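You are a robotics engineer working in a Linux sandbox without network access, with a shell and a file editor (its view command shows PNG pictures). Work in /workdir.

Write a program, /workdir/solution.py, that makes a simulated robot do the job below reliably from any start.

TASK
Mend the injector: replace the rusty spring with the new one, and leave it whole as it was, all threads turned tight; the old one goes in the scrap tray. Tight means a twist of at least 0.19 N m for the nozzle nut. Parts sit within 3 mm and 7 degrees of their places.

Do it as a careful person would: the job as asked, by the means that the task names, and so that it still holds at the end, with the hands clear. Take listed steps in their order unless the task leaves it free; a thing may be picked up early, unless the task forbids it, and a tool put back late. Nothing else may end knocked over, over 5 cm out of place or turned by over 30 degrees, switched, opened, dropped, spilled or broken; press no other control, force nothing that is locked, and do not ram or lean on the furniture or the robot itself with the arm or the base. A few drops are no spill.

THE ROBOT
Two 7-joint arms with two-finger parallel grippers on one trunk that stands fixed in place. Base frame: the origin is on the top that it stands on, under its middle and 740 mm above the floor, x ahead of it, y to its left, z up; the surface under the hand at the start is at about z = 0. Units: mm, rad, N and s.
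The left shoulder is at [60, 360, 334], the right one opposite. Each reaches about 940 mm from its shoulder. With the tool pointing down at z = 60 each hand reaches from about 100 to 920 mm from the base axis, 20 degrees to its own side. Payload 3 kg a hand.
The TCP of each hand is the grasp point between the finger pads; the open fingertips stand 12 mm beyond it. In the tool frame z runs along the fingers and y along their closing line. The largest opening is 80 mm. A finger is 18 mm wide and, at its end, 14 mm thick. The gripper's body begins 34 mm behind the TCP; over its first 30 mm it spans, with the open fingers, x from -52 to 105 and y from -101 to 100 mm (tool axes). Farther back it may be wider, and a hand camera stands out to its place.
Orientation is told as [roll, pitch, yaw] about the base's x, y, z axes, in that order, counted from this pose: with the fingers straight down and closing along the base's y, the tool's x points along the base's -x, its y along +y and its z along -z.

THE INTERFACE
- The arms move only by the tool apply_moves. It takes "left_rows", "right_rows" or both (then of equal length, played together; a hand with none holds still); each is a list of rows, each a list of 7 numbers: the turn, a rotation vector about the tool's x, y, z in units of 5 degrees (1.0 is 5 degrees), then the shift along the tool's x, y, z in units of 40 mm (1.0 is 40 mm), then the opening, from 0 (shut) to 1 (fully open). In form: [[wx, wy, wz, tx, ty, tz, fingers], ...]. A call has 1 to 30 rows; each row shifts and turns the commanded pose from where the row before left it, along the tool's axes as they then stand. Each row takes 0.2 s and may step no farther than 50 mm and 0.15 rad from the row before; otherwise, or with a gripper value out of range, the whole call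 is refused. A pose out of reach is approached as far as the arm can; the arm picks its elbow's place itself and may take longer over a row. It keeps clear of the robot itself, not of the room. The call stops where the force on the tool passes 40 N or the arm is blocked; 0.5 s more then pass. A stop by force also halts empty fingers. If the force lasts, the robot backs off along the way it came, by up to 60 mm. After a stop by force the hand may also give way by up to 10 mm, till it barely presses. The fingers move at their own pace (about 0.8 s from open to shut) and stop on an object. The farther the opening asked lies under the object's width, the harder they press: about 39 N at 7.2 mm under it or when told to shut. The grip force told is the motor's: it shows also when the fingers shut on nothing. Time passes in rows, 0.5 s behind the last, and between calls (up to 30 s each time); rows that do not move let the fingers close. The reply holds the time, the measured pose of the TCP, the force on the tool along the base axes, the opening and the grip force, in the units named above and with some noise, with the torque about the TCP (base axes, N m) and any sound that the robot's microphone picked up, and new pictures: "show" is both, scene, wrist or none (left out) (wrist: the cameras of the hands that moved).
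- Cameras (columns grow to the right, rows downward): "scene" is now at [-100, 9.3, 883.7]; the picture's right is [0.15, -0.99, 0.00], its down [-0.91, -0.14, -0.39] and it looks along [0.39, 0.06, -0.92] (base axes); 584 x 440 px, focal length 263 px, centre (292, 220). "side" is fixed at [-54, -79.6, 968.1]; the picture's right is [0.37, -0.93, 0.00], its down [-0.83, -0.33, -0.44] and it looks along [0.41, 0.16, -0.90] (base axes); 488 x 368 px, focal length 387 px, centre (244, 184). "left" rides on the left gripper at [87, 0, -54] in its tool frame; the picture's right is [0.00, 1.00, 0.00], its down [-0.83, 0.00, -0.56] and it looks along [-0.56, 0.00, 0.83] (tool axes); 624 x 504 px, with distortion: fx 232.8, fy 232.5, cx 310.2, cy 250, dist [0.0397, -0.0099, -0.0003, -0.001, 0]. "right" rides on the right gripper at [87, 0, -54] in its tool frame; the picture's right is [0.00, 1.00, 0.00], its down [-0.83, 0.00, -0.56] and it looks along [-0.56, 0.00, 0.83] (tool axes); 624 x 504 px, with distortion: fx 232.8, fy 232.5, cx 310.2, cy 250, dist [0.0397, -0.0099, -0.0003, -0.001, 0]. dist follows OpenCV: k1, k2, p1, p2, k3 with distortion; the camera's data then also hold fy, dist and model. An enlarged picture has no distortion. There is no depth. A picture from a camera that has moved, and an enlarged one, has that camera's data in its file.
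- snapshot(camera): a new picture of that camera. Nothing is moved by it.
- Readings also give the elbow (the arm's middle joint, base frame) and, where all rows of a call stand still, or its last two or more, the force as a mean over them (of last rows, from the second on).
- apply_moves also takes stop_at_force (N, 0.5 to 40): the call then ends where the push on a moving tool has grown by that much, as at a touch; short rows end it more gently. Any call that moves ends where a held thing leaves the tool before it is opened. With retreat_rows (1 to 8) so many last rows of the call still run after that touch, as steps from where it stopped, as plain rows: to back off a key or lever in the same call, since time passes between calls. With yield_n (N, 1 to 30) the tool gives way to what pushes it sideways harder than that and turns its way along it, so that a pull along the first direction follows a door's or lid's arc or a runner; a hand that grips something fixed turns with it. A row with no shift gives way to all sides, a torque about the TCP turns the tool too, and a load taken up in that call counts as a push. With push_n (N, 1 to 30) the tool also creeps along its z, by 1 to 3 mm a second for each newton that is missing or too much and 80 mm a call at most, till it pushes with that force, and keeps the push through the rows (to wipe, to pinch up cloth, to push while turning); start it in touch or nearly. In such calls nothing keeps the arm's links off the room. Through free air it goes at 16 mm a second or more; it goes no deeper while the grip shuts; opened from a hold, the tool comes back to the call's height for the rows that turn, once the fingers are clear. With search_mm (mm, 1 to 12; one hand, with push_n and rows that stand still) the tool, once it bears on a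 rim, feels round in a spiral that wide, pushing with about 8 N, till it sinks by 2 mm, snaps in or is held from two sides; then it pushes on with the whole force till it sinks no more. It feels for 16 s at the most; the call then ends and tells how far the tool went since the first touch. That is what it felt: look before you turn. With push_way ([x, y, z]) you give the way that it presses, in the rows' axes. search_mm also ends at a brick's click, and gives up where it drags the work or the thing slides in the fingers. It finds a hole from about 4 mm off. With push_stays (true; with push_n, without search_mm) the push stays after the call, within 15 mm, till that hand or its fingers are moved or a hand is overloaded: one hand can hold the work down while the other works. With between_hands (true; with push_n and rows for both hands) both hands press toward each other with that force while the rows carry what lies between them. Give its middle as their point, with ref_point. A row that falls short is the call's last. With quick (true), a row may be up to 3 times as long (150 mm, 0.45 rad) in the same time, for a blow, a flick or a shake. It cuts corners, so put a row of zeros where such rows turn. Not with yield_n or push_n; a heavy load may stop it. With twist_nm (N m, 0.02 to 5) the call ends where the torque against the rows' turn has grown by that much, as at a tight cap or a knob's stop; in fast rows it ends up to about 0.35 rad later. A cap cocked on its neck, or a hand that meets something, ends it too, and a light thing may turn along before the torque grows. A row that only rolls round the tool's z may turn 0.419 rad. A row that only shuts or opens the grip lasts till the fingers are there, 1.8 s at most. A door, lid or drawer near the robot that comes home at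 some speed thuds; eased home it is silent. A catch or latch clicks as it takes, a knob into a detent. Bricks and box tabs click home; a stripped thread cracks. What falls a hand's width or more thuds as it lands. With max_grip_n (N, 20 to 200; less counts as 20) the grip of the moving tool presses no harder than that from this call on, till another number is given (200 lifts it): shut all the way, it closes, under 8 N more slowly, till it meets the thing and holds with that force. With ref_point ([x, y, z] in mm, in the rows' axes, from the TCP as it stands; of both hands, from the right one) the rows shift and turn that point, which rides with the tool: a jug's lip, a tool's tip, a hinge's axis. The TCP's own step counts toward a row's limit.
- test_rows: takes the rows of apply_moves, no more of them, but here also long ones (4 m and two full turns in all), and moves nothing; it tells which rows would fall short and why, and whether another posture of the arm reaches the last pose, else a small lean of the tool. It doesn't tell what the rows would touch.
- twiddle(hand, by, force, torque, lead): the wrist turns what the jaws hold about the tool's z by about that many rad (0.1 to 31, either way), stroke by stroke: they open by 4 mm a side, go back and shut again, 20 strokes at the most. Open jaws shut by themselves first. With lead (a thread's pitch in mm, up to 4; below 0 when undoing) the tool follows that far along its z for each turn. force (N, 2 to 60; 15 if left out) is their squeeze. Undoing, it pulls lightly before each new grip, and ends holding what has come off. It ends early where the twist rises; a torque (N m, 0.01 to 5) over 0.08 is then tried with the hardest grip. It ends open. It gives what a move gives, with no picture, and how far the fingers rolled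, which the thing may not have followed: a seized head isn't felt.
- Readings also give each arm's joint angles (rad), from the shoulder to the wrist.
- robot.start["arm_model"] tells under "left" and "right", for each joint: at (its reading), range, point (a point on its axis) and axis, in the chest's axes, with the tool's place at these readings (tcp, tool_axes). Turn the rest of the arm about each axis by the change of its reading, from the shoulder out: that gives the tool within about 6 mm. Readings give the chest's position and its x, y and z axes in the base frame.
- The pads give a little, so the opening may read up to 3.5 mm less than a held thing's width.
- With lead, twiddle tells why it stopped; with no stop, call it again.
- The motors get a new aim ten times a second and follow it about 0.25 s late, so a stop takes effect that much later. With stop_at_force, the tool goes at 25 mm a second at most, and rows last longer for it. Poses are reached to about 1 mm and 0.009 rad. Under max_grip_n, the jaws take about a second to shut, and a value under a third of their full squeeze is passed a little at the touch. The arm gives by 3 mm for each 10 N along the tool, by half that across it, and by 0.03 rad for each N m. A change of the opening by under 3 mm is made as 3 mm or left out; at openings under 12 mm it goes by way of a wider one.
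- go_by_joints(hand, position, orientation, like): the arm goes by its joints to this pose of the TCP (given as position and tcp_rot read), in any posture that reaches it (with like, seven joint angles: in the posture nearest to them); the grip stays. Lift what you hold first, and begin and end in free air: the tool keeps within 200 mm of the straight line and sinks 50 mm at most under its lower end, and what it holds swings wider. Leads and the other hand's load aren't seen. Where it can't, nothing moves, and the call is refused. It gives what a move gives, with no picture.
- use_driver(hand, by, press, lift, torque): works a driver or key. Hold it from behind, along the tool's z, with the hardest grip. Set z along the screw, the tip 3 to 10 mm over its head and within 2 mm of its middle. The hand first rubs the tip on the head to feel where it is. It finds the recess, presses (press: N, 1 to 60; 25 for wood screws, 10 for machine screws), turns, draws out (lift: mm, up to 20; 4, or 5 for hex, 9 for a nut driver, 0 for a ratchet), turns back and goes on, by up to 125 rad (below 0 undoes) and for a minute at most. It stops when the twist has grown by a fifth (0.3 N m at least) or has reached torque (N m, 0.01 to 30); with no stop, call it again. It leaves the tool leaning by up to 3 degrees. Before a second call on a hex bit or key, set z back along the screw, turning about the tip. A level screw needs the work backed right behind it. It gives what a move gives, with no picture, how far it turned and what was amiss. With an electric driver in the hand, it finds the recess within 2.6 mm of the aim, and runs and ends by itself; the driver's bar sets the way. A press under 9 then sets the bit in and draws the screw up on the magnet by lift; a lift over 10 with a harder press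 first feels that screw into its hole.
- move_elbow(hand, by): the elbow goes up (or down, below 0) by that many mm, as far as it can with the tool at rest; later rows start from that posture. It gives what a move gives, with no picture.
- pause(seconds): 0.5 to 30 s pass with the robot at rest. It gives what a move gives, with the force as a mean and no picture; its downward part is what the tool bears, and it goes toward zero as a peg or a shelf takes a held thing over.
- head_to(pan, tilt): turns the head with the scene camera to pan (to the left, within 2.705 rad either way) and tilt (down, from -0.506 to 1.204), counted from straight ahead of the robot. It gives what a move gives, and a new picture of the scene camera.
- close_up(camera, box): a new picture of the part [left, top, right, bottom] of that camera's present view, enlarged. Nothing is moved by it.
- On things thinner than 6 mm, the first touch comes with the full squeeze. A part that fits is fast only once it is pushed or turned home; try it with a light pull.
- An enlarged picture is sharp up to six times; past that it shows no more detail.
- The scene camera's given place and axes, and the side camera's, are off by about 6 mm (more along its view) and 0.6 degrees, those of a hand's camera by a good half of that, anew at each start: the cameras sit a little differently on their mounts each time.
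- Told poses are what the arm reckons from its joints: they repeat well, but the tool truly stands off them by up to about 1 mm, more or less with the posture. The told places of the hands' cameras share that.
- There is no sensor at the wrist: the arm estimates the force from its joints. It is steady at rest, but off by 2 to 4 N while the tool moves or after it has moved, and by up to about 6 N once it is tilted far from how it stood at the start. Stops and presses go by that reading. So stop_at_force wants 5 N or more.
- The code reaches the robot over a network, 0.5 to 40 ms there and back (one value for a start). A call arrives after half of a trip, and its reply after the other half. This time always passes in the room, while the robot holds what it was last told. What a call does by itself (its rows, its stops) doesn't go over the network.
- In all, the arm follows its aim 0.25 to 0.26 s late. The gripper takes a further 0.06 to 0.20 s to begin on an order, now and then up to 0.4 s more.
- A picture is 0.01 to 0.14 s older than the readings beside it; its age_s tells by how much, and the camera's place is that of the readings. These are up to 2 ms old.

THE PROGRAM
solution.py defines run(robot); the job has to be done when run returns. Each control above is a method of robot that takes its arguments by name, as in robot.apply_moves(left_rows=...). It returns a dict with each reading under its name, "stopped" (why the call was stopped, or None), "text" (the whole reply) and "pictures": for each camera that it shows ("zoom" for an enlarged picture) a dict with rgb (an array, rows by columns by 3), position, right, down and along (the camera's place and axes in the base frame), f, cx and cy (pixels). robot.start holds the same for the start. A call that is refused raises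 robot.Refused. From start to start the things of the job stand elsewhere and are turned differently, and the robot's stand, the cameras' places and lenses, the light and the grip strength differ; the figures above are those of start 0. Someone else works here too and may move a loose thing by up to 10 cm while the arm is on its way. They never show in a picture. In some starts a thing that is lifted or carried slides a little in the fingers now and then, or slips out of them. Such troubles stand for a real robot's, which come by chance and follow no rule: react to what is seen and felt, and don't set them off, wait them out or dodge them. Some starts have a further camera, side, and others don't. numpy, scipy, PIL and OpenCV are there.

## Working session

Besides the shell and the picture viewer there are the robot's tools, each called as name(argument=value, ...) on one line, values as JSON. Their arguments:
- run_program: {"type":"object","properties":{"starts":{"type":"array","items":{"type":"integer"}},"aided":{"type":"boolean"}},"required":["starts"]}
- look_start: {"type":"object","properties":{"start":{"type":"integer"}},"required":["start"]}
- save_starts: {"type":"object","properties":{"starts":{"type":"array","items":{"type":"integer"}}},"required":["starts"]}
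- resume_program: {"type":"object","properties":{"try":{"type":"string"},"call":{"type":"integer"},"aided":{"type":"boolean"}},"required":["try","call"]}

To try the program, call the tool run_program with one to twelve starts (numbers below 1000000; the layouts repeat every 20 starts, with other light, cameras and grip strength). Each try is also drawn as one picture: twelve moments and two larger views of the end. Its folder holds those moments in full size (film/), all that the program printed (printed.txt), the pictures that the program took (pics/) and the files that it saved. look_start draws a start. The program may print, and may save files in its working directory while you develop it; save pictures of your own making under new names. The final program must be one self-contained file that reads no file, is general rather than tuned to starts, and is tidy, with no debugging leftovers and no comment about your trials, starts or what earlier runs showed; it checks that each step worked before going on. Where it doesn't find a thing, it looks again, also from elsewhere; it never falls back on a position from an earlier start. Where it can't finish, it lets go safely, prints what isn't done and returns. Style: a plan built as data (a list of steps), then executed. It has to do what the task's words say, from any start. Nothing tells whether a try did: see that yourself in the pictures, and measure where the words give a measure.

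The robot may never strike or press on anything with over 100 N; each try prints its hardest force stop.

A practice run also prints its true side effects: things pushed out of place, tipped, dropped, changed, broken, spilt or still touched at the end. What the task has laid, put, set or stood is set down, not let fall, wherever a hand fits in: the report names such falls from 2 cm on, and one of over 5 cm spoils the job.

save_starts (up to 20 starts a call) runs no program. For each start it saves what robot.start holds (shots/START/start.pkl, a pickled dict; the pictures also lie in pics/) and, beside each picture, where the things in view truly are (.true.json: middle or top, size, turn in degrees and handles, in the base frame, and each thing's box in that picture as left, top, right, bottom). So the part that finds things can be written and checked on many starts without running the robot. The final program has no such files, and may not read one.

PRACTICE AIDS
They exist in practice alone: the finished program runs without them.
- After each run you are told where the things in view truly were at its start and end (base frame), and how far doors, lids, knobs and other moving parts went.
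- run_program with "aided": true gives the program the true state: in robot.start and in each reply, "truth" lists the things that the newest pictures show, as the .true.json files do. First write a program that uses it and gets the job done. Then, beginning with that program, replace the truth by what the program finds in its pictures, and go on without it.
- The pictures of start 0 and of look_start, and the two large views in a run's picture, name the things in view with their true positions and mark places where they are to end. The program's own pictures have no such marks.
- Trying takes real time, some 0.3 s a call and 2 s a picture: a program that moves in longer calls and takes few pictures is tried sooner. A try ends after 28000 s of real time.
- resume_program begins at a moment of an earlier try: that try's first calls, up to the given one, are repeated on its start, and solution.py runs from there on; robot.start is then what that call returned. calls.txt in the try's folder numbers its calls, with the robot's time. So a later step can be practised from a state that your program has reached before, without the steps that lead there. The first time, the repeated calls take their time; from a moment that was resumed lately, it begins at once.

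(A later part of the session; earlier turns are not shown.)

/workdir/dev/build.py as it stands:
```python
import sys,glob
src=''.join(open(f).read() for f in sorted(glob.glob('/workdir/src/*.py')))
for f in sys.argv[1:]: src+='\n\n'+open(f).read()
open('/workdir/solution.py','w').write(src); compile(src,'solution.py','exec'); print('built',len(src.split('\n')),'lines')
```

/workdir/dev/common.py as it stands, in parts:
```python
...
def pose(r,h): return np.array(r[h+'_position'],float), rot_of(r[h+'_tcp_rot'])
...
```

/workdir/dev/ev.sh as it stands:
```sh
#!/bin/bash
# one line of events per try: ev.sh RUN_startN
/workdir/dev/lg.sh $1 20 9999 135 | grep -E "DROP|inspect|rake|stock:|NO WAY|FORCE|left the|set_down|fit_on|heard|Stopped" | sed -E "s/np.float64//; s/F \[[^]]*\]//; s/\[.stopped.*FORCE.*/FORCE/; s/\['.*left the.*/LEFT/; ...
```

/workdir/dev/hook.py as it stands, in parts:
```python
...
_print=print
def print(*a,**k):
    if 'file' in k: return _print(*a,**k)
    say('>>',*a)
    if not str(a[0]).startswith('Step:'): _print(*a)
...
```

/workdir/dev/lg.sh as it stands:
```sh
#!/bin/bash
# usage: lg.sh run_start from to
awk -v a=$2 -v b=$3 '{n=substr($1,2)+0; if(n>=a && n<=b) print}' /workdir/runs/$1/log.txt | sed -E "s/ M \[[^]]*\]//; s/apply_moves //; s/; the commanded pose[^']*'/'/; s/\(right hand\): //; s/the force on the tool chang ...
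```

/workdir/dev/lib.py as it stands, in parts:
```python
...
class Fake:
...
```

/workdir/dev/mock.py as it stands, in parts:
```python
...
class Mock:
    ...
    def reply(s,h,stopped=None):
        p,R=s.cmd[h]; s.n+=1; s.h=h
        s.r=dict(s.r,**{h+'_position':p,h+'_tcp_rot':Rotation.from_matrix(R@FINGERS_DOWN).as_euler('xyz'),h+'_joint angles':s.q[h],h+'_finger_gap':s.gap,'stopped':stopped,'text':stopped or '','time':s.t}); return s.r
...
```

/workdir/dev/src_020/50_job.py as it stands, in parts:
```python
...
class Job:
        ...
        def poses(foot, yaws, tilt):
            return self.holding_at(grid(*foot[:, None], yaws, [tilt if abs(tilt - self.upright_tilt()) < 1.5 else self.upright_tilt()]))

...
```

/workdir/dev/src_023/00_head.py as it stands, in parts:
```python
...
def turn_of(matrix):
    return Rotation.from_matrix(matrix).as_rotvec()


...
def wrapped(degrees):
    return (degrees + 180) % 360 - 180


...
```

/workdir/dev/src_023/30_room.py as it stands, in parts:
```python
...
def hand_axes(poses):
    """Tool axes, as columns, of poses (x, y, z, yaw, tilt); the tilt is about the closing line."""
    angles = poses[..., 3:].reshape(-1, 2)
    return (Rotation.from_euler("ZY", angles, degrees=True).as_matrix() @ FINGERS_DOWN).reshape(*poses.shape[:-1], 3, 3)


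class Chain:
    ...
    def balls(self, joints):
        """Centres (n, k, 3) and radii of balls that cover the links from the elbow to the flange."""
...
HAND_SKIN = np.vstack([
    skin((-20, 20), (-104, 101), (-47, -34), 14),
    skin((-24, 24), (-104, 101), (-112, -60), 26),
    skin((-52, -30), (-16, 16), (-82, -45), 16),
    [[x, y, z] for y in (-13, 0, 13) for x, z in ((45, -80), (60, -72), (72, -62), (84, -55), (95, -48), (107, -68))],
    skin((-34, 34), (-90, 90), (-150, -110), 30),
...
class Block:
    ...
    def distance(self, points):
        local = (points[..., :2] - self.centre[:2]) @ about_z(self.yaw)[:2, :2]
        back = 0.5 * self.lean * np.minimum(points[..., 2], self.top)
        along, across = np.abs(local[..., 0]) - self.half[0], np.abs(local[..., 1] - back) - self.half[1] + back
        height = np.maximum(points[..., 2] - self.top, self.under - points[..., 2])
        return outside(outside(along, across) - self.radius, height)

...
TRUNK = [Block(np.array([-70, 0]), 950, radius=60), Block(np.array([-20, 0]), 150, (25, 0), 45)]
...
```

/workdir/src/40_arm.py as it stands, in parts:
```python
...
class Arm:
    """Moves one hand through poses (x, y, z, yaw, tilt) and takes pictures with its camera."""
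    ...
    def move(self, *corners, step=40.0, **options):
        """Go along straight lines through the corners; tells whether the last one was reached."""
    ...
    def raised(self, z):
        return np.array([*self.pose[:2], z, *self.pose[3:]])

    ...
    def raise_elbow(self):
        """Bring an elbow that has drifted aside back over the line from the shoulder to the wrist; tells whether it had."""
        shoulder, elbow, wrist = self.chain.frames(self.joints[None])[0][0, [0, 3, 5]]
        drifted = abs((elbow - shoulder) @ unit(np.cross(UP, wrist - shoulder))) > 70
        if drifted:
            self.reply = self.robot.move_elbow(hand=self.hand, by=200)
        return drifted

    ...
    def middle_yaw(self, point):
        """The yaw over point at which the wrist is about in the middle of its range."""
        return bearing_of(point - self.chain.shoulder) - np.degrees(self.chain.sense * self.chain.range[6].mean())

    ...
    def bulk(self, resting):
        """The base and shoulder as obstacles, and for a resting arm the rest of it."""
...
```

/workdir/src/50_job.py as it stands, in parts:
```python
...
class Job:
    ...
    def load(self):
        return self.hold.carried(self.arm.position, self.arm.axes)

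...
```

run_program(starts=[7,11,10,12,1,8,13], aided=true)

```text
start 7: the program ran to its end; ended at 629 s after 215 calls; force stops 0; side effects: none; picture: runs/025_start7/film.png
truly, at the start (base frame, mm): new spring middle [617.0, 44.0, 15.0], turned -22.0 degrees; nozzle middle [595.0, -130.0, 164.0], turned 90.0 degrees; nozzle nut middle [595.0, -130.0, 126.0], turned 90.0 degrees; scrap tray top [727.0, -188.0, 4.0], turned 95.0 degrees; leaflet middle [336.0, -184.0, 133.0], turned 83.0 degrees
truly, at the end (base frame, mm): new spring middle [617.0, 44.0, 15.0], turned -22.0 degrees; spring cage middle [530.0, -6.0, 24.0], turned 106.0 degrees; nozzle middle [699.0, -16.0, 20.0], turned -11.0 degrees; nozzle nut middle [600.0, -317.0, 41.0], turned -40.0 degrees; rusty spring middle [559.0, 124.0, 15.0], turned 119.0 degrees; scrap tray top [727.0, -188.0, 4.0], turned 95.0 degrees; carton middle [318.0, 231.0, 23.0], turned 87.0 degrees
DROP nozzle nut
Taking stock: the nozzle nut is not in the fingers.
DROP nozzle nut
Taking stock: the nozzle nut is not in the fingers.
Stopped: there is no free way for the arm. Not done: put the rusty spring in the scrap tray; fit the new spring; fit the spring seat; fit the spring cage; fit the nozzle; set the nozzle nut on its thread; screw the nozzle nut tight; take the hand clear.
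real 628 cpu 95 MB 422

start 11: the program ran to its end; ended at 519 s after 207 calls; force stops 0; side effects: none; picture: runs/025_start11/film.png
truly, at the start (base frame, mm): new spring middle [719.0, -77.0, 15.0], turned -63.0 degrees; nozzle middle [595.0, -130.0, 164.0], turned 90.0 degrees; nozzle nut middle [595.0, -130.0, 126.0], turned 90.0 degrees; scrap tray top [703.0, -199.0, 4.0], turned 100.0 degrees; carton middle [329.0, -506.0, 28.0], turned 92.0 degrees; leaflet middle [329.0, -98.0, 133.0], turned 95.0 degrees
truly, at the end (base frame, mm): new spring middle [719.0, -77.0, 15.0], turned -63.0 degrees; spring seat middle [595.0, -130.0, 135.0], turned 90.0 degrees; spring cage middle [574.0, 12.0, 24.0], turned 36.0 degrees; nozzle middle [637.0, 24.0, 20.0], turned 100.0 degrees; nozzle nut middle [518.0, 4.0, 41.0], turned -5.0 degrees; rusty spring middle [595.0, -130.0, 111.0], turned 90.0 degrees; scrap tray top [703.0, -199.0, 4.0], turned 100.0 degrees; scrap tray middle [703.0, -199.0, 14.0], turned 100.0 degrees; leaflet middle [329.0, -98.0, 133.0], turned 95.0 degrees
DROP nozzle
Taking stock: the nozzle is not in the fingers.
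DROP spring cage
Taking stock: the spring cage is not in the fingers.
Stopped: the spring cage could not be taken. Not done: set the spring cage aside; rest the spring seat on the nut; put the rusty spring in the scrap tray; fit the new spring; fit the spring seat; fit the spring cage; fit the nozzle; set the nozzle nut on its thread; screw the nozzle nut tight; take the hand clear.
real 561 cpu 116 MB 389

start 10: the program ran to its end; ended at 747 s after 270 calls; force stops 0; side effects: none; picture: runs/025_start10/film.png
truly, at the start (base frame, mm): new spring middle [261.0, 40.0, 15.0], turned 51.0 degrees; nozzle middle [305.0, 130.0, 164.0], turned -90.0 degrees; nozzle nut middle [305.0, 130.0, 126.0], turned -90.0 degrees; scrap tray top [273.0, -106.0, 4.0], turned -72.0 degrees; leaflet middle [558.0, 157.0, 133.0], turned -101.0 degrees; carton middle [571.0, 506.0, 28.0], turned -88.0 degrees; cleaner spray can middle [673.0, 605.0, 100.0], turned -94.0 degrees; carton middle [575.0, 609.0, 23.0], turned -95.0 degrees; lapping tin middle [678.0, 517.0, 23.0], turned -91.0 degrees
truly, at the end (base frame, mm): new spring middle [305.0, 130.0, 111.0], turned 102.0 degrees; nozzle middle [305.0, 129.0, 164.0], turned -144.0 degrees; nozzle nut middle [305.0, 130.0, 126.0], turned -178.0 degrees; rusty spring middle [268.0, -105.0, 19.0], turned -152.0 degrees; scrap tray top [273.0, -106.0, 4.0], turned -72.0 degrees; leaflet middle [558.0, 157.0, 133.0], turned -101.0 degrees; scrap tray middle [273.0, -106.0, 14.0], turned -72.0 degrees
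Taking stock: the rusty spring is not in the fingers.
Taking stock: the spring cage is not in the fingers.
DROP spring cage
Taking stock: the spring cage is not in the fingers.
DROP nozzle
The injector is mended.
real 720 cpu 103 MB 377

start 12: the program ran to its end; ended at 626 s after 221 calls; force stops 0; side effects: none; picture: runs/025_start12/film.png
truly, at the start (base frame, mm): new spring middle [157.0, 228.0, 15.0], turned 114.0 degrees; nozzle nut middle [205.0, 230.0, 126.0], turned -90.0 degrees; scrap tray top [197.0, 41.0, 4.0], turned -174.0 degrees; leaflet middle [493.0, 278.0, 133.0], turned -95.0 degrees; grease tin middle [590.0, -117.0, 30.0], turned -89.0 degrees; cleaner spray can middle [573.0, 705.0, 100.0], turned -94.0 degrees; carton middle [471.0, 606.0, 28.0], turned -88.0 degrees; carton middle [482.0, -131.0, 23.0], turned -93.0 degrees; carton middle [475.0, 710.0, 23.0], turned -95.0 degrees; lapping tin middle [578.0, 617.0, 23.0], turned -91.0 degrees
truly, at the end (base frame, mm): new spring middle [157.0, 228.0, 15.0], turned 114.0 degrees; spring seat middle [263.0, 322.0, 90.0], turned -56.0 degrees; spring cage middle [309.0, 174.0, 24.0], turned -101.0 degrees; nozzle middle [319.0, 233.0, 20.0], turned -100.0 degrees; nozzle nut middle [262.0, 323.0, 41.0], turned -151.0 degrees; rusty spring middle [197.0, 44.0, 14.0], turned -19.0 degrees; scrap tray top [197.0, 41.0, 4.0], turned -174.0 degrees; scrap tray middle [197.0, 41.0, 14.0], turned -174.0 degrees; leaflet middle [495.0, 278.0, 133.0], turned -94.0 degrees
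DROP nozzle nut
Taking stock: the nozzle nut is not in the fingers.
Taking stock: the rusty spring is not in the fingers.
Stopped: there is no free way for the arm. Not done: fit the new spring; fit the spring seat; fit the spring cage; fit the nozzle; set the nozzle nut on its thread; screw the nozzle nut tight; take the hand clear.
real 657 cpu 149 MB 445

start 1: the program ran to its end; ended at 450 s after 162 calls; force stops 0; side effects: inj spring old was dropped, not set down; picture: runs/025_start1/film.png
truly, at the start (base frame, mm): new spring middle [219.0, 96.0, 15.0], turned -113.0 degrees; nozzle nut middle [305.0, 30.0, 126.0], turned -90.0 degrees; scrap tray top [214.0, -103.0, 4.0], turned -9.0 degrees; leaflet middle [562.0, 99.0, 133.0], turned -97.0 degrees; grease tin middle [690.0, -317.0, 30.0], turned -89.0 degrees; carton middle [571.0, 406.0, 28.0], turned -88.0 degrees; carton middle [582.0, -331.0, 23.0], turned -93.0 degrees; cleaner spray can middle [673.0, 505.0, 100.0], turned -94.0 degrees; lapping tin middle [678.0, 417.0, 23.0], turned -91.0 degrees; carton middle [575.0, -440.0, 20.0], turned -95.0 degrees; carton middle [575.0, 510.0, 23.0], turned -95.0 degrees
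truly, at the end (base frame, mm): new spring middle [219.0, 96.0, 15.0], turned -113.0 degrees; spring cage middle [199.0, 173.0, 24.0], turned -163.0 degrees; nozzle middle [370.0, 274.0, 20.0], turned -97.0 degrees; nozzle nut middle [290.0, 205.0, 41.0], turned 172.0 degrees; rusty spring middle [167.0, -121.0, 14.0], turned -115.0 degrees; scrap tray top [214.0, -103.0, 4.0], turned -9.0 degrees; scrap tray middle [214.0, -103.0, 14.0], turned -9.0 degrees
DROP rusty spring
Taking stock: the rusty spring is not in the fingers.
DROP rusty spring
Taking stock: the rusty spring is not in the fingers.
Stopped: there is no free way for the arm. Not done: put the rusty spring in the scrap tray; fit the new spring; fit the spring seat; fit the spring cage; fit the nozzle; set the nozzle nut on its thread; screw the nozzle nut tight; take the hand clear.
real 482 cpu 77 MB 358

start 8: the program ran to its end; ended at 1979 s after 639 calls; force stops 0; side effects: none; picture: runs/025_start8/film.png
truly, at the start (base frame, mm): new spring middle [735.0, -49.0, 15.0], turned -85.0 degrees; nozzle middle [595.0, -130.0, 164.0], turned 90.0 degrees; nozzle nut middle [595.0, -130.0, 126.0], turned 90.0 degrees; scrap tray top [521.0, 104.0, 4.0], turned 127.0 degrees; leaflet middle [307.0, -163.0, 133.0], turned 83.0 degrees; scrap tray middle [521.0, 104.0, 14.0], turned 127.0 degrees; carton middle [329.0, -506.0, 28.0], turned 92.0 degrees
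truly, at the end (base frame, mm): new spring middle [595.0, -130.0, 111.0], turned -87.0 degrees; nozzle middle [595.0, -130.0, 164.0], turned 69.0 degrees; nozzle nut middle [595.0, -130.0, 126.0], turned 14.0 degrees; rusty spring middle [525.0, 99.0, 14.0], turned -31.0 degrees; scrap tray top [521.0, 104.0, 4.0], turned 127.0 degrees; leaflet middle [307.0, -163.0, 133.0], turned 83.0 degrees; scrap tray middle [521.0, 104.0, 14.0], turned 127.0 degrees
DROP spring cage
Taking stock: the spring cage is not in the fingers.
Taking stock: the spring seat has been pushed out.
DROP spring seat
DROP nozzle nut
Taking stock: the nozzle nut is not in the fingers.
The injector is mended.
real 1843 cpu 568 MB 619

start 13: the program ran to its end; ended at 404 s after 92 calls; force stops 0; side effects: none; picture: runs/025_start13/film.png
truly, at the start (base frame, mm): new spring middle [517.0, -97.0, 15.0], turned 137.0 degrees; nozzle middle [595.0, -130.0, 164.0], turned 90.0 degrees; nozzle nut middle [595.0, -130.0, 126.0], turned 90.0 degrees; scrap tray top [606.0, 63.0, 4.0], turned 104.0 degrees; scrap tray middle [606.0, 63.0, 14.0], turned 104.0 degrees; leaflet middle [346.0, -140.0, 133.0], turned 84.0 degrees
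truly, at the end (base frame, mm): 
DROP nozzle nut
Taking stock: the nozzle nut is not in the fingers.
Stopped: the nozzle nut is not to be seen. Not done: unscrew the nozzle nut and set it aside; set the nozzle aside; set the spring cage aside; rest the spring seat on the nut; put the rusty spring in the scrap tray; fit the new spring; fit the spring seat; fit the spring cage; fit the nozzle; set the nozzle nut on its thread; screw the nozzle nut tight; take the hand clear.
real 517 cpu 143 MB 429
```

```bash
cd /workdir && for s in 7 11 12 1 13; do echo == $s; dev/ev.sh 025_start$s 75; done
```

```text
== 7
34 set_down;35 DROP nozzle nut [566.5 -90.1 268];37  nozzle nut lost;70 set_down;71 DROP nozzle nut [515.8 -27. 111];73  nozzle nut lost;120 insp [481, -87, 0], [479, -98, 18], 90, 0.76;127 set_down;142 set_down;157 set_down;173 set_down;189 on nozzle nut;205 rate 'NO WAY', [ 630, -174, 24, -87, -30], 147, [ 6, 37, 9, 94, -7, 48,;205 >> Stopped: there is no free way for the arm. Not done: put the rusty i;205 set_down;
== 11
34 set_down;50 set_down;51 DROP nozzle [637.7 24.3 67];53  nozzle lost;99 insp [637, 24, 0], [636, 23, 19], 0, 0.68;106 set_down;107 {} [567, 38, 224]  gap 49.7 0.1 ['heard: thud'];107 DROP cage [567.9 38.7 224];109  cage lost;181 rate 'NO WAY', [ 587, -130, 86, 168, -40], 162, [ 52, 25, -26, 116, 16,;205 rate 'NO WAY', [ 597, -115, 87, -80, 0], 82, [ 52, 30, -27, 110, 19, 44;205 rate 'NO WAY', [ 597, -115, 87, -80, 0], 82, [ 52, 30, -27, 110, 19, 44;205 rate 'NO WAY', [ 597, -115, 87, -80, 0], 82, [ 52, 30, -27, 110, 19, 44;205 >> Stopped: the cage could not be taken. Not done: set the spring cage ;
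== 12
34 set_down;35 DROP nozzle nut [329.1 204.4 106];37  nozzle nut lost;82 insp [346, 116, 0], [347, 103, 18], 90, 0.77;89 set_down;104 set_down;119 set_down;135 on nozzle nut;150 {} [200, 143, 136]  gap 0.0 31.4 LEFT;151  rusty lost;195 insp [290, 121, 0], [291, 120, 9], 90, 0.59;211 rate 'NO WAY', [156, 228, 20, -24, -32], 1107, [ 72, 14, -0, 147, 0, 22;211 rate 'NO WAY', [156, 228, 20, -24, -32], 1107, [ 72, 14, -0, 147, 0, 22;219 rake new spring;219 rate 'NO WAY', [130, 243, 20, -24, -30], 3024, [ 71, 30, 9, 116, -17, 3;219 >> Stopped: there is no free way for the arm. Not done: fit the new spr;
== 1
34 set_down;50 set_down;65 set_down;80 on nozzle nut;95 DROP rusty [282.7 -3.2 169];97  rusty lost;144 insp [138, 32, 0], [140, 31, 9], 89, 0.56;154 {} [216, -97, 76]  gap 40.9 0.1 ['heard: thud'];154 DROP rusty [216.3 -97.2 76];156  rusty lost;160 rate 'NO WAY', [291, 19, 350, -16, 0], 1, [ 33, -28, 27, 146, 4, 82, -2;160 >> Stopped: there is no free way for the arm. Not done: put the rusty i;
== 13
34 set_down;35 {} [689, -127, 266]  gap 58.9 0.0 ['heard: thud, thud'];35 DROP nozzle nut [ 689.1 -127.7 266];37  nozzle nut lost;78 rate 'NO WAY', [ 912, -191, 130, -96, 0], 126, [ 27, 11, -4, 117, 1, 51,;78 rate 'NO WAY', [ 912, -191, 130, 14, 0], 126, [ 27, 11, -4, 117, 1, 51, ;78 rate 'NO WAY', [ 912, -191, 130, 124, 0], 126, [ 27, 11, -4, 117, 1, 51,;78 insp [ 972, -131, 0], [ 972, -131, 40], 0, 0.0;78 rate 'NO WAY', [ 960, -189, 190, -96, 0], 126, [ 27, 11, -4, 117, 1, 51,;78 rate 'NO WAY', [ 960, -189, 190, 13, 0], 126, [ 27, 11, -4, 117, 1, 51, ;78 rate 'NO WAY', [ 960, -189, 190, 123, 0], 126, [ 27, 11, -4, 117, 1, 51,;78 insp [1020, -129, 0], [1020, -129, 40], 0, 0.0;78 rate 'NO WAY', [1006, -179, 190, -96, 0], 126, [ 27, 11, -4, 117, 1, 51,;78 rate 'NO WAY', [1006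, -179, 190, 13, 0], 126, [ 27, 11, -4, 117, 1, 51, ;78 rate 'NO WAY', [1006, -179, 190, 123, 0], 126, [ 27, 11, -4, 117, 1, 51,;78 insp [1066, -119, 0], [1066, -119, 40], 0, 0.0;84 insp [614, -3, 4], [607, 18, 22], 90, 0.25;84 rate 'NO WAY', [ 866, -181, 130, -94, 0], 126, [ 22, 40, 16, 92, -14, 49;84 rate 'NO WAY', [ 866, -181, 130, 15, 0], 126, [ 22, 40, 16, 92, -14, 49,;84 rate 'NO WAY', [ 866, -181, 130, 125, 0], 126, [ 22, 40, 16, 92, -14, 49;84 insp [ 926, -121, 0], [ 926, -121, 40], 0, 0.0;90 insp [ 628, -219, 0], [ 633, -179, 19], 90, 0.14;90 rate 'NO WAY', [ 902, -145, 130, -93, 0], 126, [ -0, 23, 14, 119, -9, 37;90 rate 'NO WAY', [ 902, -145, 130, 16, 0], 126, [ -0, 23, 14, 119, -9, 37,;90 rate 'NO WAY', [ 902, -145, 130, 126, 0], 126, [ -0, 23, 14, 119, -9, 37;90 insp [962, -85, 0], [962, -85, 40], 0, 0.0;90 rate 'NO WAY', [ 992, -225, 190, -98, 0], 126, [ -0, 23, 14, 119, -9, 37;90 rate 'NO WAY', [ 992, -225, 190, 11, 0], 126, [ -0, 23, 14, 119, -9, 37,;90 rate 'NO WAY', [ 992, -225, 190, 121, 0], 126, [ -0, 23, 14, 119, -9, 37;90 insp [1052, -165, 0], [1052, -165, 40], 0, 0.0;90 rate 'NO WAY', [ 884, -229, 130, -97, 0], 126, [ -0, 23, 14, 119, -9, 37;90 rate 'NO WAY', [ 884, -229, 130, 12, 0], 126, [ -0, 23, 14, 119, -9, 37,;90 rate 'NO WAY', [ 884, -229, 130, 122, 0], 126, [ -0, 23, 14, 119, -9, 37;90 insp [ 944, -169, 0], [ 944, -169, 40], 0, 0.0;90 rate 'NO WAY', [ 938, -231, 190, -98, 0], 126, [ -0, 23, 14, 119, -9, 37;90 rate 'NO WAY', [ 938, -231, 190, 11, 0], 126, [ -0, 23, 14, 119, -9, 37,;90 rate 'NO WAY', [ 938, -231, 190, 121, 0], 126, [ -0, 23, 14, 119, -9, 37;90 insp [ 998, -171, 0], [ 998, -171, 40], 0, 0.0;90 >> Stopped: the nozzle nut is not to be seen. Not done: unscrew the nozz;
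```

```bash
cd /workdir && dev/lg.sh 025_start7 189 210 200 | grep -vE "recognise|search" | cut -c1-170 | tail -14; echo; dev/lg.sh 025_start1 152 170 200 | grep -vE "recognise" | cut -c1-190; echo; dev/lg.sh 025_start13 34 80 200 | grep -vE "recognise|NO WAY|rate|fit#" | cut -c1-150 | head -30
```

```text
201 grip [595.5, -130.6, 114.3] F [-3.3, -0.2, 1.2] gap 20.0 34.4 
202 {'sf': 20} [596.1, -130.4, 139.5] F [-1.0, -0.3, -0.2] gap 20.0 34.1 
203 fit#67 sight_held rusty spring 0.81 [ 596.2 -129.6 121.3] moved [-0. 0.6 -0.2] lean 0.2 ERR [0.3 0.4 0.3] 0
203 sight_held (([-0.9, 0.1, 18.6]), ([ -0.1, -0.1, -57.3]))
203 rate [ 725.7 -189. 22.6 29.4 0. ] z [170. 170.] room [129, 124, 24] slack 0.86 cost 11 q [ 8. 50. 7. 92. -9. 39. -10.]
205 rate ('NO WAY', ([ 630.8, -174.4, 24.4, -87.2, -30. ]), 147, ([ 6.7, 37.9, 9. , 94.3, -7.2, 48.2, -10.8]))
205 >> Stopped: there is no free way for the arm. Not done: put the rusty spring in the scrap tray; fit the new spring; fit the spring seat; fit the spring cage; fit the 
205 set_down
205 rate [559.7 123.1 18.6 104.1 0. ] z [133. 59.] room [120, 43, 35] slack 0.78 cost 26 q [ 25. 54. 22. 88. -26. 43. -45.]
207 fit#68 sight_held rusty spring 0.85 [559.8 124.2 39.7] moved [-0. 0. -0.] lean 0.0 ERR [-0.2 0.2 -0.3] 0
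207 sight_held (([-0.9, 0.1, 18.6]), ([ -0.2, -0.1, -57.3]))
209 {'sf': 9} [559.4, 123.1, 23.4] F [-0.4, -0.7, -0.3] gap 20.0 34.0 
210 {'sf': 9} [559.5, 123.2, 18.2] F [-0.5, -0.7, -0.5] gap 20.0 34.1 
210 let_go

153 search yellow [ 214.2 -102.9 171.6] 0.56
154 {} [216.3, -97.2, 76.7] F [0.6, -2.5, 1.7] gap 40.9 0.1 ['heard: thud']
154 DROP rusty spring [216.3 -97.2 76.7]
156 grip [215.8, -97.3, 77.0] F [1.0, -2.9, 1.3] gap 0.0 25.8 
156 >> Taking stock: the rusty spring is not in the fingers.
156 take_stock
158 grip [215.4, -97.2, 129.9] F [1.5, -1.3, -0.1] gap 70.3 0.0 
160 move_elbow {'hand': 'right', 'by': 200} [215.1, -97.1, 299.8] F [1.7, -0.7, 1.5] gap 70.3 0.0  [ 34. -28. 27. 147. 5. 83. -200.]
160 rate ('NO WAY', ([291.6, 19.2, 350. , -16.4, 0. ]), 1, ([ 33.6, -28.5, 27.3, 146.9, 4.5, 82.9, -200.4]))
160 >> Stopped: there is no free way for the arm. Not done: put the rusty spring in the scrap tray; fit the new spring; fit the spring seat; fit the spring cage; fit the nozzle; set the nozz
160 let_go

34 sight_held (([ 0.2, 0.6, 65.9]), ([ 0.7, -0.2, -57.3]))
34 set_down
35 {} [689.1, -127.7, 266.7] F [0.7, 0.1, 0.5] gap 58.9 0.0 ['heard: thud, thud']
35 DROP nozzle nut [ 689.1 -127.7 266.7]
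37 grip [688.7, -127.5, 266.5] F [0.6, 0.5, 0.3] gap 0.0 29.9 
37 >> Taking stock: the nozzle nut is not in the fingers.
37 take_stock
39 grip [688.3, -127.7, 297.1] F [0.9, -0.3, 0.6] gap 69.4 0.0 
41 move_elbow {'hand': 'right', 'by': 200} [688.6, -127.5, 300.8] F [0.4, -0.4, 0.1] gap 69.4 0.0  [ 6. 23. 17. 93. -6. 64. -199.]
48 search pale [ 439.9 -145.6 84.9] 0.6
48 search yellow [607.1 58.5 103.2] 0.65
48 confirm nozzle nut
58 confirm nozzle nut
68 confirm nozzle
70 confirm spring cage
72 confirm spring seat
74 confirm new spring
76 confirm rusty spring
78 seek nozzle nut
78 inspect ('nozzle nut', ([ 972.7, -131.5, 0. ]), ([ 972.7, -131.5, 40.5]), 0, 0.0)
78 inspect ('nozzle nut', ([1020.7, -129.5, 0. ]), ([1020.7, -129.5, 40.5]), 0, 0.0)
78 inspect ('nozzle nut', ([1066.7, -119.5, 0. ]), ([1066.7, -119.5, 40.5]), 0, 0.0)
```

View /workdir/runs/025_start13/film.png

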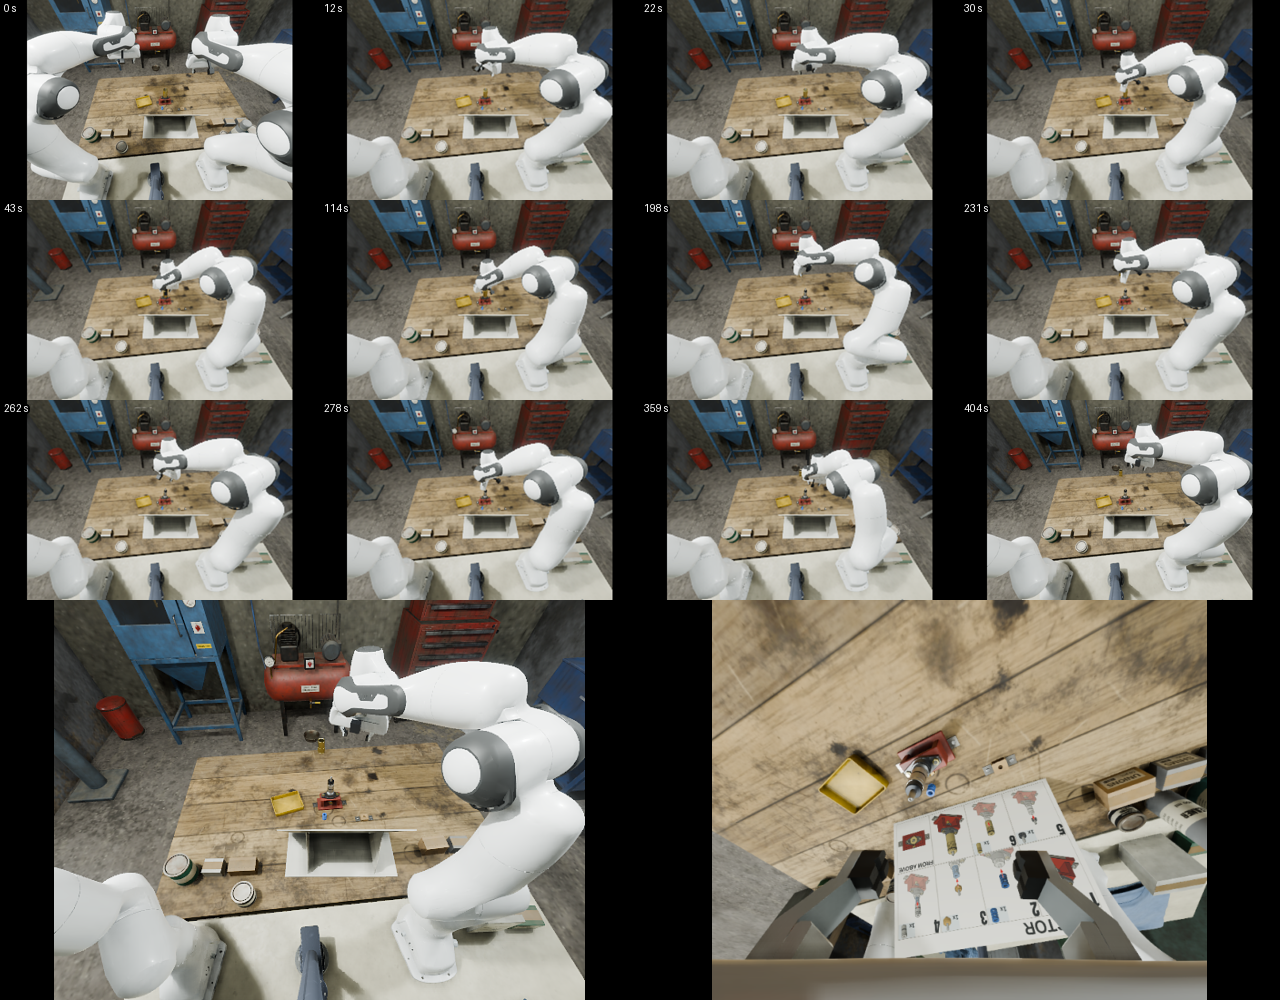

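```bash
cd /workdir && dev/lg.sh 025_start7 203 205 200 | grep search; dev/lg.sh 025_start12 206 222 230 | grep -vE "recognise|search" | cut -c1-230; echo; dev/lg.sh 025_start11 109 184 200 | grep -E "confirm|fit#" | cut -c1-150 | sed -n 1,22p; ls runs/025_start7/pics | tail -8 | tr '\n' ' '
```

```text
205 search yellow [ 631. -177. 0.6] 0.4
208 {'sf': 9} [196.4, 43.1, 18.0] F [1.0, -1.1, 1.2] gap 18.9 40.9 
208 let_go
209 grip [196.4, 43.1, 18.0] F [0.8, -1.1, 1.4] gap 30.8 0.0 
211 fit#87 sight rusty spring 0.70 [201.4 57.5 14. ] moved [-0.6 -0.4 -0. ] lean 90.0 ERR [-0.4 -0.7 -0. ] 90
211 >> Step: fit the new spring.
211 take new spring
211 rate ('NO WAY', ([156.6, 228.2, 20.9, -24.3, -32. ]), 1107, ([ 72. , 14.8, -0.6, 147.7, 0.2, 22.3, 0. ]))
211 rate ('NO WAY', ([156.6, 228.2, 20.9, -24.3, -32. ]), 1107, ([ 72. , 14.8, -0.6, 147.7, 0.2, 22.3, 0. ]))
211 rate [156.6 228.2 35. 178.2 0. ] z [94. 94.] room [33, 5, 5] slack 1.03 cost 118 q [ 65. 37. 15. 115. -18. 30. -85.]
212 {} [159.3, 216.6, 93.8] F [0.2, -1.8, 1.5] gap 36.7 0.0 ["right hand out of reach, approached as far as the arm can: row 16 (row 16: the arm would meet the robot's body; short by 12.0 mm and 0.122 rad)"]
212 rate [156.6 228.2 28.1 155.7 8. ] z [94. 94.] room [16, 12, -1] slack 1.06 cost 162 q [ 75. 38. 7. 113. -22. 33. -57.]
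213 {} [157.0, 228.1, 93.6] F [0.4, -0.4, 1.4] gap 36.7 0.0 ["right hand out of reach, approached as far as the arm can: row 4 (row 4: the arm would meet the robot's body; short by 21.0 mm and 0.0 rad)"]
213 rate [156.6 228.2 35. 178.2 0. ] z [94. 80.] room [13, 9, 5] slack 1.03 cost 172 q [ 65. 38. 15. 115. -19. 30. -85.]
214 {} [157.0, 227.8, 88.8] F [0.2, -0.9, 2.3] gap 36.7 0.1 ["right hand out of reach, approached as far as the arm can: row 2 (row 2: the arm would meet the robot's body; short by 2.0 mm and 0.07 rad)"]
214 rate [156.6 228.2 35. 178.2 0. ] z [89. 89.] room [12, 12, 5] slack 1.03 cost 224 q [ 66. 37. 14. 115. -17. 30. -86.]
215 {} [156.9, 228.0, 88.9] F [0.4, -0.7, 2.5] gap 36.7 0.0 ["right hand out of reach, approached as far as the arm can: row 1 (row 1: the arm would meet the robot's body; short by 0.0 mm and 0.087 rad)"]
215 rate [156.6 228.2 28.1 163.2 8. ] z [89. 89.] room [12, 12, 5] slack 1.06 cost 100 q [ 75. 38. 6. 113. -23. 32. -64.]
216 {} [156.9, 228.0, 88.9] F [0.0, -0.8, 2.4] gap 29.8 0.0 ["right hand out of reach, approached as far as the arm can: row 2 (row 2: the arm would meet the robot's body; short by 16.0 mm and 0.0 rad)"]
216 rate [156.6 228.2 28.1 163.2 8. ] z [89. 89.] room [12, 12, 5] slack 1.06 cost 160 q [ 75. 38. 6. 113. -23. 32. -64.]
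217 {} [156.9, 228.0, 88.9] F [0.3, -1.0, 2.3] gap 29.8 0.1 ["right hand out of reach, approached as far as the arm can: row 2 (row 2: the arm would meet the robot's body; short by 16.0 mm and 0.0 rad)"]
217 rate [156.6 228.2 28.1 178.2 -8. ] z [89. 89.] room [12, 12, 0] slack 1.04 cost 162 q [ 59. 40. 20. 114. -9. 30. -95.]
218 {} [156.9, 228.0, 88.9] F [0.2, -0.7, 2.6] gap 29.8 0.2 ["right hand out of reach, approached as far as the arm can: row 1 (row 1: the arm would meet the robot's body; short by 0.0 mm and 0.122 rad)"]
218 rate [156.6 228.2 28.1 163.2 8. ] z [89. 89.] room [12, 12, 5] slack 1.06 cost 220 q [ 75. 38. 6. 113. -23. 32. -64.]
219 {} [156.9, 228.0, 88.9] F [-0.1, -0.8, 2.4] gap 29.8 0.0 ["right hand out of reach, approached as far as the arm can: row 2 (row 2: the arm would meet the robot's body; short by 16.0 mm and 0.0 rad)"]
219 rake new spring
219 rate ('NO WAY', ([130.9, 243.5, 20.8, -24.3, -30. ]), 3024, ([ 71.7, 30. , 9.8, 116. , -17.9, 36.4, -68.4]))
219 >> Stopped: there is no free way for the arm. Not done: fit the new spring; fit the spring seat; fit the spring cage; fit the nozzle; set the nozzle nut on its thread; screw the nozzle nut tight; take the hand clear.
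219 let_go

118 confirm nozzle nut
120 fit#39 sight nozzle nut 0.83 [517.7 3.4 -0. ] moved [-0.2 -0.5 -0. ] lean 0.2 ERR [-0.3 -0.8 -0.5] 0
120 confirm nozzle
122 fit#40 sight nozzle 0.77 [636.2 23.7 -0.2] moved [ 0.1 0.3 -0. ] lean 0.2 ERR [-0.8 -0.3 -0.7] 0
122 confirm spring cage
124 fit#41 sight spring cage 0.28 [ 590.2 -136.1 96. ] moved [-4.4 -5.9 -0. ] lean 0.3 ERR [ 16.2 -148.2 96. ] 0
125 fit#42 sight spring cage 0.57 [ 597. -126.1 81.8] moved [ 2.4 4.1 -41.1] lean 20.7 ERR [ 19.3 -145.8 80.3] 0
125 confirm spring seat
127 fit#43 sight spring seat 0.68 [ 594.5 -129.6 120. ] moved [0.1 0.7 0. ] lean 0.9 ERR [-0.6 0.2 -0. ] 0
127 confirm new spring
129 fit#44 sight new spring 0.79 [718.5 -76.9 -0. ] moved [ 0.1 0.3 -0. ] lean 0.3 ERR [-0.5 0. -0. ] 0
129 confirm rusty spring
133 fit#45 sight spring cage 0.20 [ 593.1 -120.1 81.9] moved [-3.8 6. 0. ] lean 20.7 ERR [ 15.7 -139.9 80.3] 0
134 fit#46 sight spring cage 0.31 [ 586.9 -135.5 84.5] moved [-10.1 -9.4 -31.5] lean 19.6 ERR [ 16.2 -140.2 83.1] 0
134 confirm spring cage
136 fit#47 sight spring cage 0.39 [ 594.9 -131.2 81.8] moved [-2.1 -5.1 -0. ] lean 20.7 ERR [ 17.2 -150.8 80.3] 0
137 fit#48 sight spring cage 0.61 [ 596.2 -126.8 82. ] moved [ -0.8 -0.6 -34. ] lean 18.6 ERR [ 18.5 -145.5 80.7] 0
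139 fit#49 sight spring cage 0.31 [ 597. -127.3 81.9] moved [ 0.7 -0.5 -0.1] lean 18.4 ERR [ 19.4 -146. 80.7] 0
140 fit#50 sight spring cage 0.00 [ 590.5 -128.3 70.9] moved [ -5.7 -1.6 -45.2] lean 13.8 ERR [ 22.2 -139.5 70.2] 0
140 confirm spring cage
142 fit#51 sight spring cage 0.50 [ 597.4 -126.9 82. ] moved [ 1.2 -0.2 0.1] lean 18.8 ERR [ 19.7 -145.7 80.7] 0
143 fit#52 sight spring cage 0.57 [ 597.7 -125.7 78. ] moved [ 1.5 1.1 -38. ] lean 19.6 ERR [ 19.1 -144.2 76.6] 0
229_zoom.json 229_zoom.png 231_right.json 231_right.png 233_zoom.json 233_zoom.png 239_zoom.json 239_zoom.png 
```

```bash
cd /workdir && cat > dev/x_test.py <<'EOF'
import re
def rows_to(a,corners):
    place,axes=a.position,a.axes; rows=[]; poses=[a.pose]
    for c in corners:
        n=int(max(1,np.ceil(np.abs(c[3:]-poses[-1][3:]).max()/60))); poses+=list(np.linspace(poses[-1],c,n+1)[1:])
    for p in poses[1:]:
        R=hand_axes(p); rows.append([*(np.degrees(turn_of(axes.T@R))/5),*((p[:3]-place)@axes/40),0.45]); place,axes=p[:3],R
    return np.array(rows).tolist()
def run(robot):
    st=pickle.load(open('/workdir/shots/12/start.pkl','rb'))
    robot.start=dict(st,**{k:v for k,v in robot.start.items() if k!='pictures'})
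    a=Arm(robot,'right'); a.opening=37
    a.pose[3]=a.middle_yaw(a.position)+wrapped(a.pose[3]-a.middle_yaw(a.position))
    _print(a.pose,np.degrees(a.joints).round(),np.degrees(robot.start['left_joint angles']).round(),robot.start['left_position'])
    a.move(a.raised(250),np.array([200,200,250,120,0.]))
    first=True
    for tilt in(-24,-16,-8,0,8,16,24):
        line=[]
        for yaw in(-20,0,20,45,90,135,150,165,180,195,210,225):
            g=np.array([157,228,19.,yaw,tilt]); t=time.time()
            r=robot.test_rows(right_rows=rows_to(a,[g+[0,0,230,0,0],g]))
            if first or (tilt==0 and yaw==180): _print(time.time()-t,{k:v for k,v in r.items() if k not in('pictures',) and not k.startswith(('left_','chest'))}); first=False
            m=re.findall(r"short by ([\d.]+) mm",r['text']); line.append(('B' if 'body' in r['text'] else 'x')+m[-1].split('.')[0] if m else 'ok')
        _print(tilt,' '.join(f'{x:5}' for x in line))
EOF
python3 dev/build.py dev/hook.py dev/x_test.py
```

```text
built 1779 lines
```

resume_program(try="025_start12", call=211)

```text
start 12: the program ran to its end; ended at 594 s after 85 calls; force stops 0; side effects: none; picture: runs/026_start12/film.png
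truly, at the start (base frame, mm): new spring middle [157.0, 228.0, 15.0], turned 114.0 degrees; nozzle nut middle [205.0, 230.0, 126.0], turned -90.0 degrees; scrap tray top [197.0, 41.0, 4.0], turned -174.0 degrees; leaflet middle [493.0, 278.0, 133.0], turned -95.0 degrees; grease tin middle [590.0, -117.0, 30.0], turned -89.0 degrees; cleaner spray can middle [573.0, 705.0, 100.0], turned -94.0 degrees; carton middle [471.0, 606.0, 28.0], turned -88.0 degrees; carton middle [482.0, -131.0, 23.0], turned -93.0 degrees; carton middle [475.0, 710.0, 23.0], turned -95.0 degrees; lapping tin middle [578.0, 617.0, 23.0], turned -91.0 degrees
truly, at the end (base frame, mm): new spring middle [157.0, 228.0, 15.0], turned 114.0 degrees; spring seat middle [263.0, 322.0, 90.0], turned -56.0 degrees; spring cage middle [309.0, 174.0, 24.0], turned -101.0 degrees; nozzle middle [319.0, 233.0, 20.0], turned -100.0 degrees; nozzle nut middle [262.0, 323.0, 41.0], turned -151.0 degrees; rusty spring middle [197.0, 44.0, 14.0], turned -19.0 degrees; scrap tray top [197.0, 41.0, 4.0], turned -174.0 degrees; scrap tray middle [197.0, 41.0, 14.0], turned -174.0 degrees; leaflet middle [495.0, 278.0, 133.0], turned -94.0 degrees
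[196.1  42.6  63.4  71.3   4.8] [ 72.  15.  -1. 148.   0.  22.   0.] [-121.    6.  -12.   86.    1.   88.   -1.] [-331.6, 798.6, 504.4]
0.35852646827697754 {'stopped': None, 'text': 'right hand would fall short: row 3, 4 (row 3: the arm would meet the other arm; short by 16.0 mm and 0.75 rad; no clear posture reaches the last pose from here; it does with the tool turned by [0.436, 0.227, 0.157] rad about the base axes)', 'right hand would fall short': 'row 3, 4 (row 3: the arm would meet the other arm; short by 16.0 mm and 0.75 rad; no clear posture reaches the last pose from here; it does with the tool turned by [0.436, 0.227, 0.157] rad about the base axes)'}
-24 x16   x14   x11   x3    ok    ok    ok    ok    ok    B106  x5    x8   
-16 x17   x13   x11   x4    ok    ok    ok    ok    B96   B104  x6    x8   
-8 x17   x14   x9    x6    ok    ok    ok    ok    B99   x4    x7    x8   
0.25339245796203613 {'stopped': None, 'text': "right hand would fall short: row 2 (row 2: the arm would meet the robot's body; short by 101.0 mm and 0.0 rad; no clear posture reaches the last pose from here; it does with the tool turned by [0.524, 0.0, 0.0] rad about the base axes)", 'right hand would fall short': "row 2 (row 2: the arm would meet the robot's body; short by 101.0 mm and 0.0 rad; no clear posture reaches the last pose from here; it does with the tool turned by [0.524, 0.0, 0.0] rad about the base axes)"}
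0 x17   x15   x10   x7    ok    ok    ok    B42   B101  x6    x9    x8   
8 B72   x16   x12   x8    B46   B93   B91   x230  x6    x10   x10   x7   
16 B60   x17   x14   x9    x157  x160  x3    x8    x10   x13   x7    x8   
24 B39   x18   x17   x12   x4    x11   x10   x13   x14   x16   x10   x10
```

```bash
cd /workdir && cat > dev/x_test.py <<'EOF'
import re
def run(robot):
    st=pickle.load(open('/workdir/shots/12/start.pkl','rb'))
    robot.start=dict(st,**{k:v for k,v in robot.start.items() if k!='pictures'})
    a=Arm(robot,'right'); a.opening=37; out=[]
    a.pose[3]=a.middle_yaw(a.position)+wrapped(a.pose[3]-a.middle_yaw(a.position))
    a.move(a.raised(250))
    for z in(130,250):
      for y in(60,150,228):
        for yaw,tilt in((0,0),(90,0),(165,0),(180,15)):
            a.move(a.raised(max(z,150)),np.array([230,y,max(z,150),yaw,tilt])); a.raise_elbow()
            a.move(np.array([200,y,z+0.,yaw,tilt]))
            ok=a.move(np.array([20,y,z,yaw,tilt]),step=15)
            m=re.findall(r"row \d+: ([^;]*);",a.reply['text']); out.append((a.pose.copy(),a.joints,m[0] if m else '-',a.reply['stopped']))
            a.move(np.array([200,y,z+0.,yaw,tilt]))
    pickle.dump(out,open('guard.pkl','wb'))
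EOF
python3 dev/build.py dev/hook.py dev/x_test.py
```

```text
built 1771 lines
```

resume_program(try="025_start12", call=211)

```text
start 12: the program ran to its end; ended at 829 s after 107 calls; force stops 0; side effects: none; picture: runs/027_start12/film.png
truly, at the start (base frame, mm): new spring middle [157.0, 228.0, 15.0], turned 114.0 degrees; nozzle nut middle [205.0, 230.0, 126.0], turned -90.0 degrees; scrap tray top [197.0, 41.0, 4.0], turned -174.0 degrees; leaflet middle [493.0, 278.0, 133.0], turned -95.0 degrees; grease tin middle [590.0, -117.0, 30.0], turned -89.0 degrees; cleaner spray can middle [573.0, 705.0, 100.0], turned -94.0 degrees; carton middle [471.0, 606.0, 28.0], turned -88.0 degrees; carton middle [482.0, -131.0, 23.0], turned -93.0 degrees; carton middle [475.0, 710.0, 23.0], turned -95.0 degrees; lapping tin middle [578.0, 617.0, 23.0], turned -91.0 degrees
truly, at the end (base frame, mm): new spring middle [157.0, 228.0, 15.0], turned 114.0 degrees; spring seat middle [263.0, 322.0, 90.0], turned -56.0 degrees; spring cage middle [309.0, 174.0, 24.0], turned -101.0 degrees; nozzle middle [319.0, 233.0, 20.0], turned -100.0 degrees; nozzle nut middle [262.0, 323.0, 41.0], turned -151.0 degrees; rusty spring middle [197.0, 44.0, 14.0], turned -19.0 degrees; scrap tray top [197.0, 41.0, 4.0], turned -174.0 degrees; scrap tray middle [197.0, 41.0, 14.0], turned -174.0 degrees; leaflet middle [495.0, 278.0, 133.0], turned -94.0 degrees
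```

```bash
cd /workdir && cat > dev/t_guard.py <<'EOF'
exec(open('/workdir/dev/lib.py').read())
st=pickle.load(open('/workdir/shots/12/start.pkl','rb')); a=Arm(Fake(st),'right'); l=Arm(Fake(st),'left')
l.reply=dict(st,**{'left_joint angles':np.radians([-121,6,-12,86,1,88,-1])})
for p,q,why,s in pickle.load(open('/workdir/runs/027_start12/guard.pkl','rb')):
    c,r=a.chain.balls(q[None]); H=p[:3]+HAND_SKIN@hand_axes(p).T; o=[]
    for B in TRUNK+l.bulk(True):
        d=B.distance(c[0])-r; o.append(f"{d.min():4.0f}#{d.argmin():<2}/{B.distance(H).min():4.0f}")
    print(p.round().astype(int),why[19:27],str(s)[:6],'|'.join(o), np.degrees(q[:3]).round())
EOF
python3 dev/t_guard.py
```

```text
[ 25  61 130   0   0] the robo None  -30#9 / -12|  82#15/  14| 280#15/ 176| 218#15/ 129| 183#13/ 135| 144#13/  97 [10. 16. 79.]
[ 20  60 130  90   0]  None  -29#9 / -34|  81#15/  14| 280#15/ 218| 220#15/ 181| 185#13/ 186| 145#13/ 152 [10. 17. 80.]
[ 39  60 130 165   0] the robo None  -25#9 /  -4|  82#15/  14| 280#15/ 174| 218#15/ 125| 182#13/ 131| 146#13/  98 [ 8. 15. 79.]
[ 40  60 130 180  15] the robo None  -34#9 / -23|  76#15/   8| 276#15/ 170| 220#15/ 128| 191#13/ 133| 144#13/  96 [19. 12. 75.]
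[ 42 150 130   0   0] the robo None  -30#9 /  39| 119#15/  15| 232#15/ 140| 147#15/  44|  93#13/  46|  60#13/  13 [36. 23. 54.]
[ 20 150 130  90   0]  None  -27#9 /  28| 118#15/  30| 231#15/ 165| 149#15/  95|  95#13/  97|  54#13/  64 [26. 36. 67.]
[ 20 150 130 165   0]  None  -27#9 /  11| 117#15/  14| 232#15/ 140| 149#15/  44|  96#13/  46|  55#13/  10 [25. 36. 68.]
[ 42 150 130 180  15] the robo None  -29#9 /  12| 114#15/   9| 227#15/ 133| 148#15/  43| 103#13/  43|  53#13/  13 [23. 52. 78.]
[137 228 130   0   0] the othe None    2#12/ 161| 161#9 / 123| 214#15/ 139| 112#15/  24|  34#13/  -3|  32#13/  -7 [75. 24.  8.]
[ 89 228 130  90   0] the othe None  -13#12/ 130| 151#9 / 107| 209#15/ 140| 103#15/  36|  17#13/  18|   8#13/  -3 [64. 26. 23.]
[114 228 130 165   0] the othe None   19#12/ 132| 152#9 / 106| 210#15/ 139| 106#15/  24|  25#13/  -6|  21#13/ -11 [50. 29. 35.]
[162 228 130 180  15] the othe None   29#12/ 151| 136#9 / 132| 207#15/ 132| 104#15/  19|  23#13/ -11|  18#13/ -13 [54. 28. 30.]
[ 20  60 250   0   0]  None  -46#9 / -13| 201#15/ 134| 381#15/ 281| 299#15/ 193| 191#15/ 137| 146#13/  98 [141. -21. -45.]
[ 20  60 250  90   0]  None  -46#9 / -34| 201#15/ 134| 380#15/ 313| 298#15/ 235| 190#15/ 186| 145#13/ 147 [141. -21. -46.]
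[ 20  60 250 165   0]  None  -47#9 / -22| 201#15/ 134| 380#15/ 279| 298#15/ 191| 190#15/ 134| 145#13/  94 [140. -21. -45.]
[ 20  60 250 180  15]  None  -48#9 / -42| 196#15/ 128| 376#15/ 274| 299#15/ 193| 198#15/ 135| 146#13/  95 [160. -25. -58.]
[ 48 150 250   0   0] the robo None  -69#10/  43| 224#15/ 134| 344#15/ 259| 244#15/ 148|  97#15/  46|  60#13/  12 [145.  -1. -53.]
[ 49 150 250  90   0] the robo None  -69#10/  54| 223#15/ 149| 343#15/ 277| 244#15/ 177|  97#15/  95|  60#13/  61 [129.  -0. -37.]
[ 48 150 250 165   0] the robo None  -70#10/  30| 224#15/ 134| 344#15/ 260| 245#15/ 148|  98#15/  41|  61#13/  20 [120.  -1. -29.]
[ 72 150 250 180  15] the robo None  -54#10/  33| 218#15/ 129| 339#15/ 253| 241#15/ 142|  98#15/  43|  55#13/   7 [ 6. 11. 88.]
[158 229 250   0   0] the othe None   28#12/ 178| 272#9 / 192| 332#15/ 259| 226#15/ 144|  50#15/  13|  42#13/  -1 [40. 18. 43.]
[ 98 228 250  90   0] the othe None  -16#12/ 137| 265#9 / 184| 328#15/ 260| 218#15/ 150|  25#15/  20|  14#13/  -2 [49. 15. 39.]
[143 228 250 165   0] the othe None   22#12/ 153| 269#9 / 179| 330#15/ 259| 223#15/ 145|  42#15/  18|  35#13/   1 [37. 19. 48.]
[188 228 250 180  15] the othe None   28#12/ 171| 246#9 / 201| 327#15/ 254| 219#15/ 141|  46#15/   7|  31#13/  -2 [40. 18. 44.]
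```

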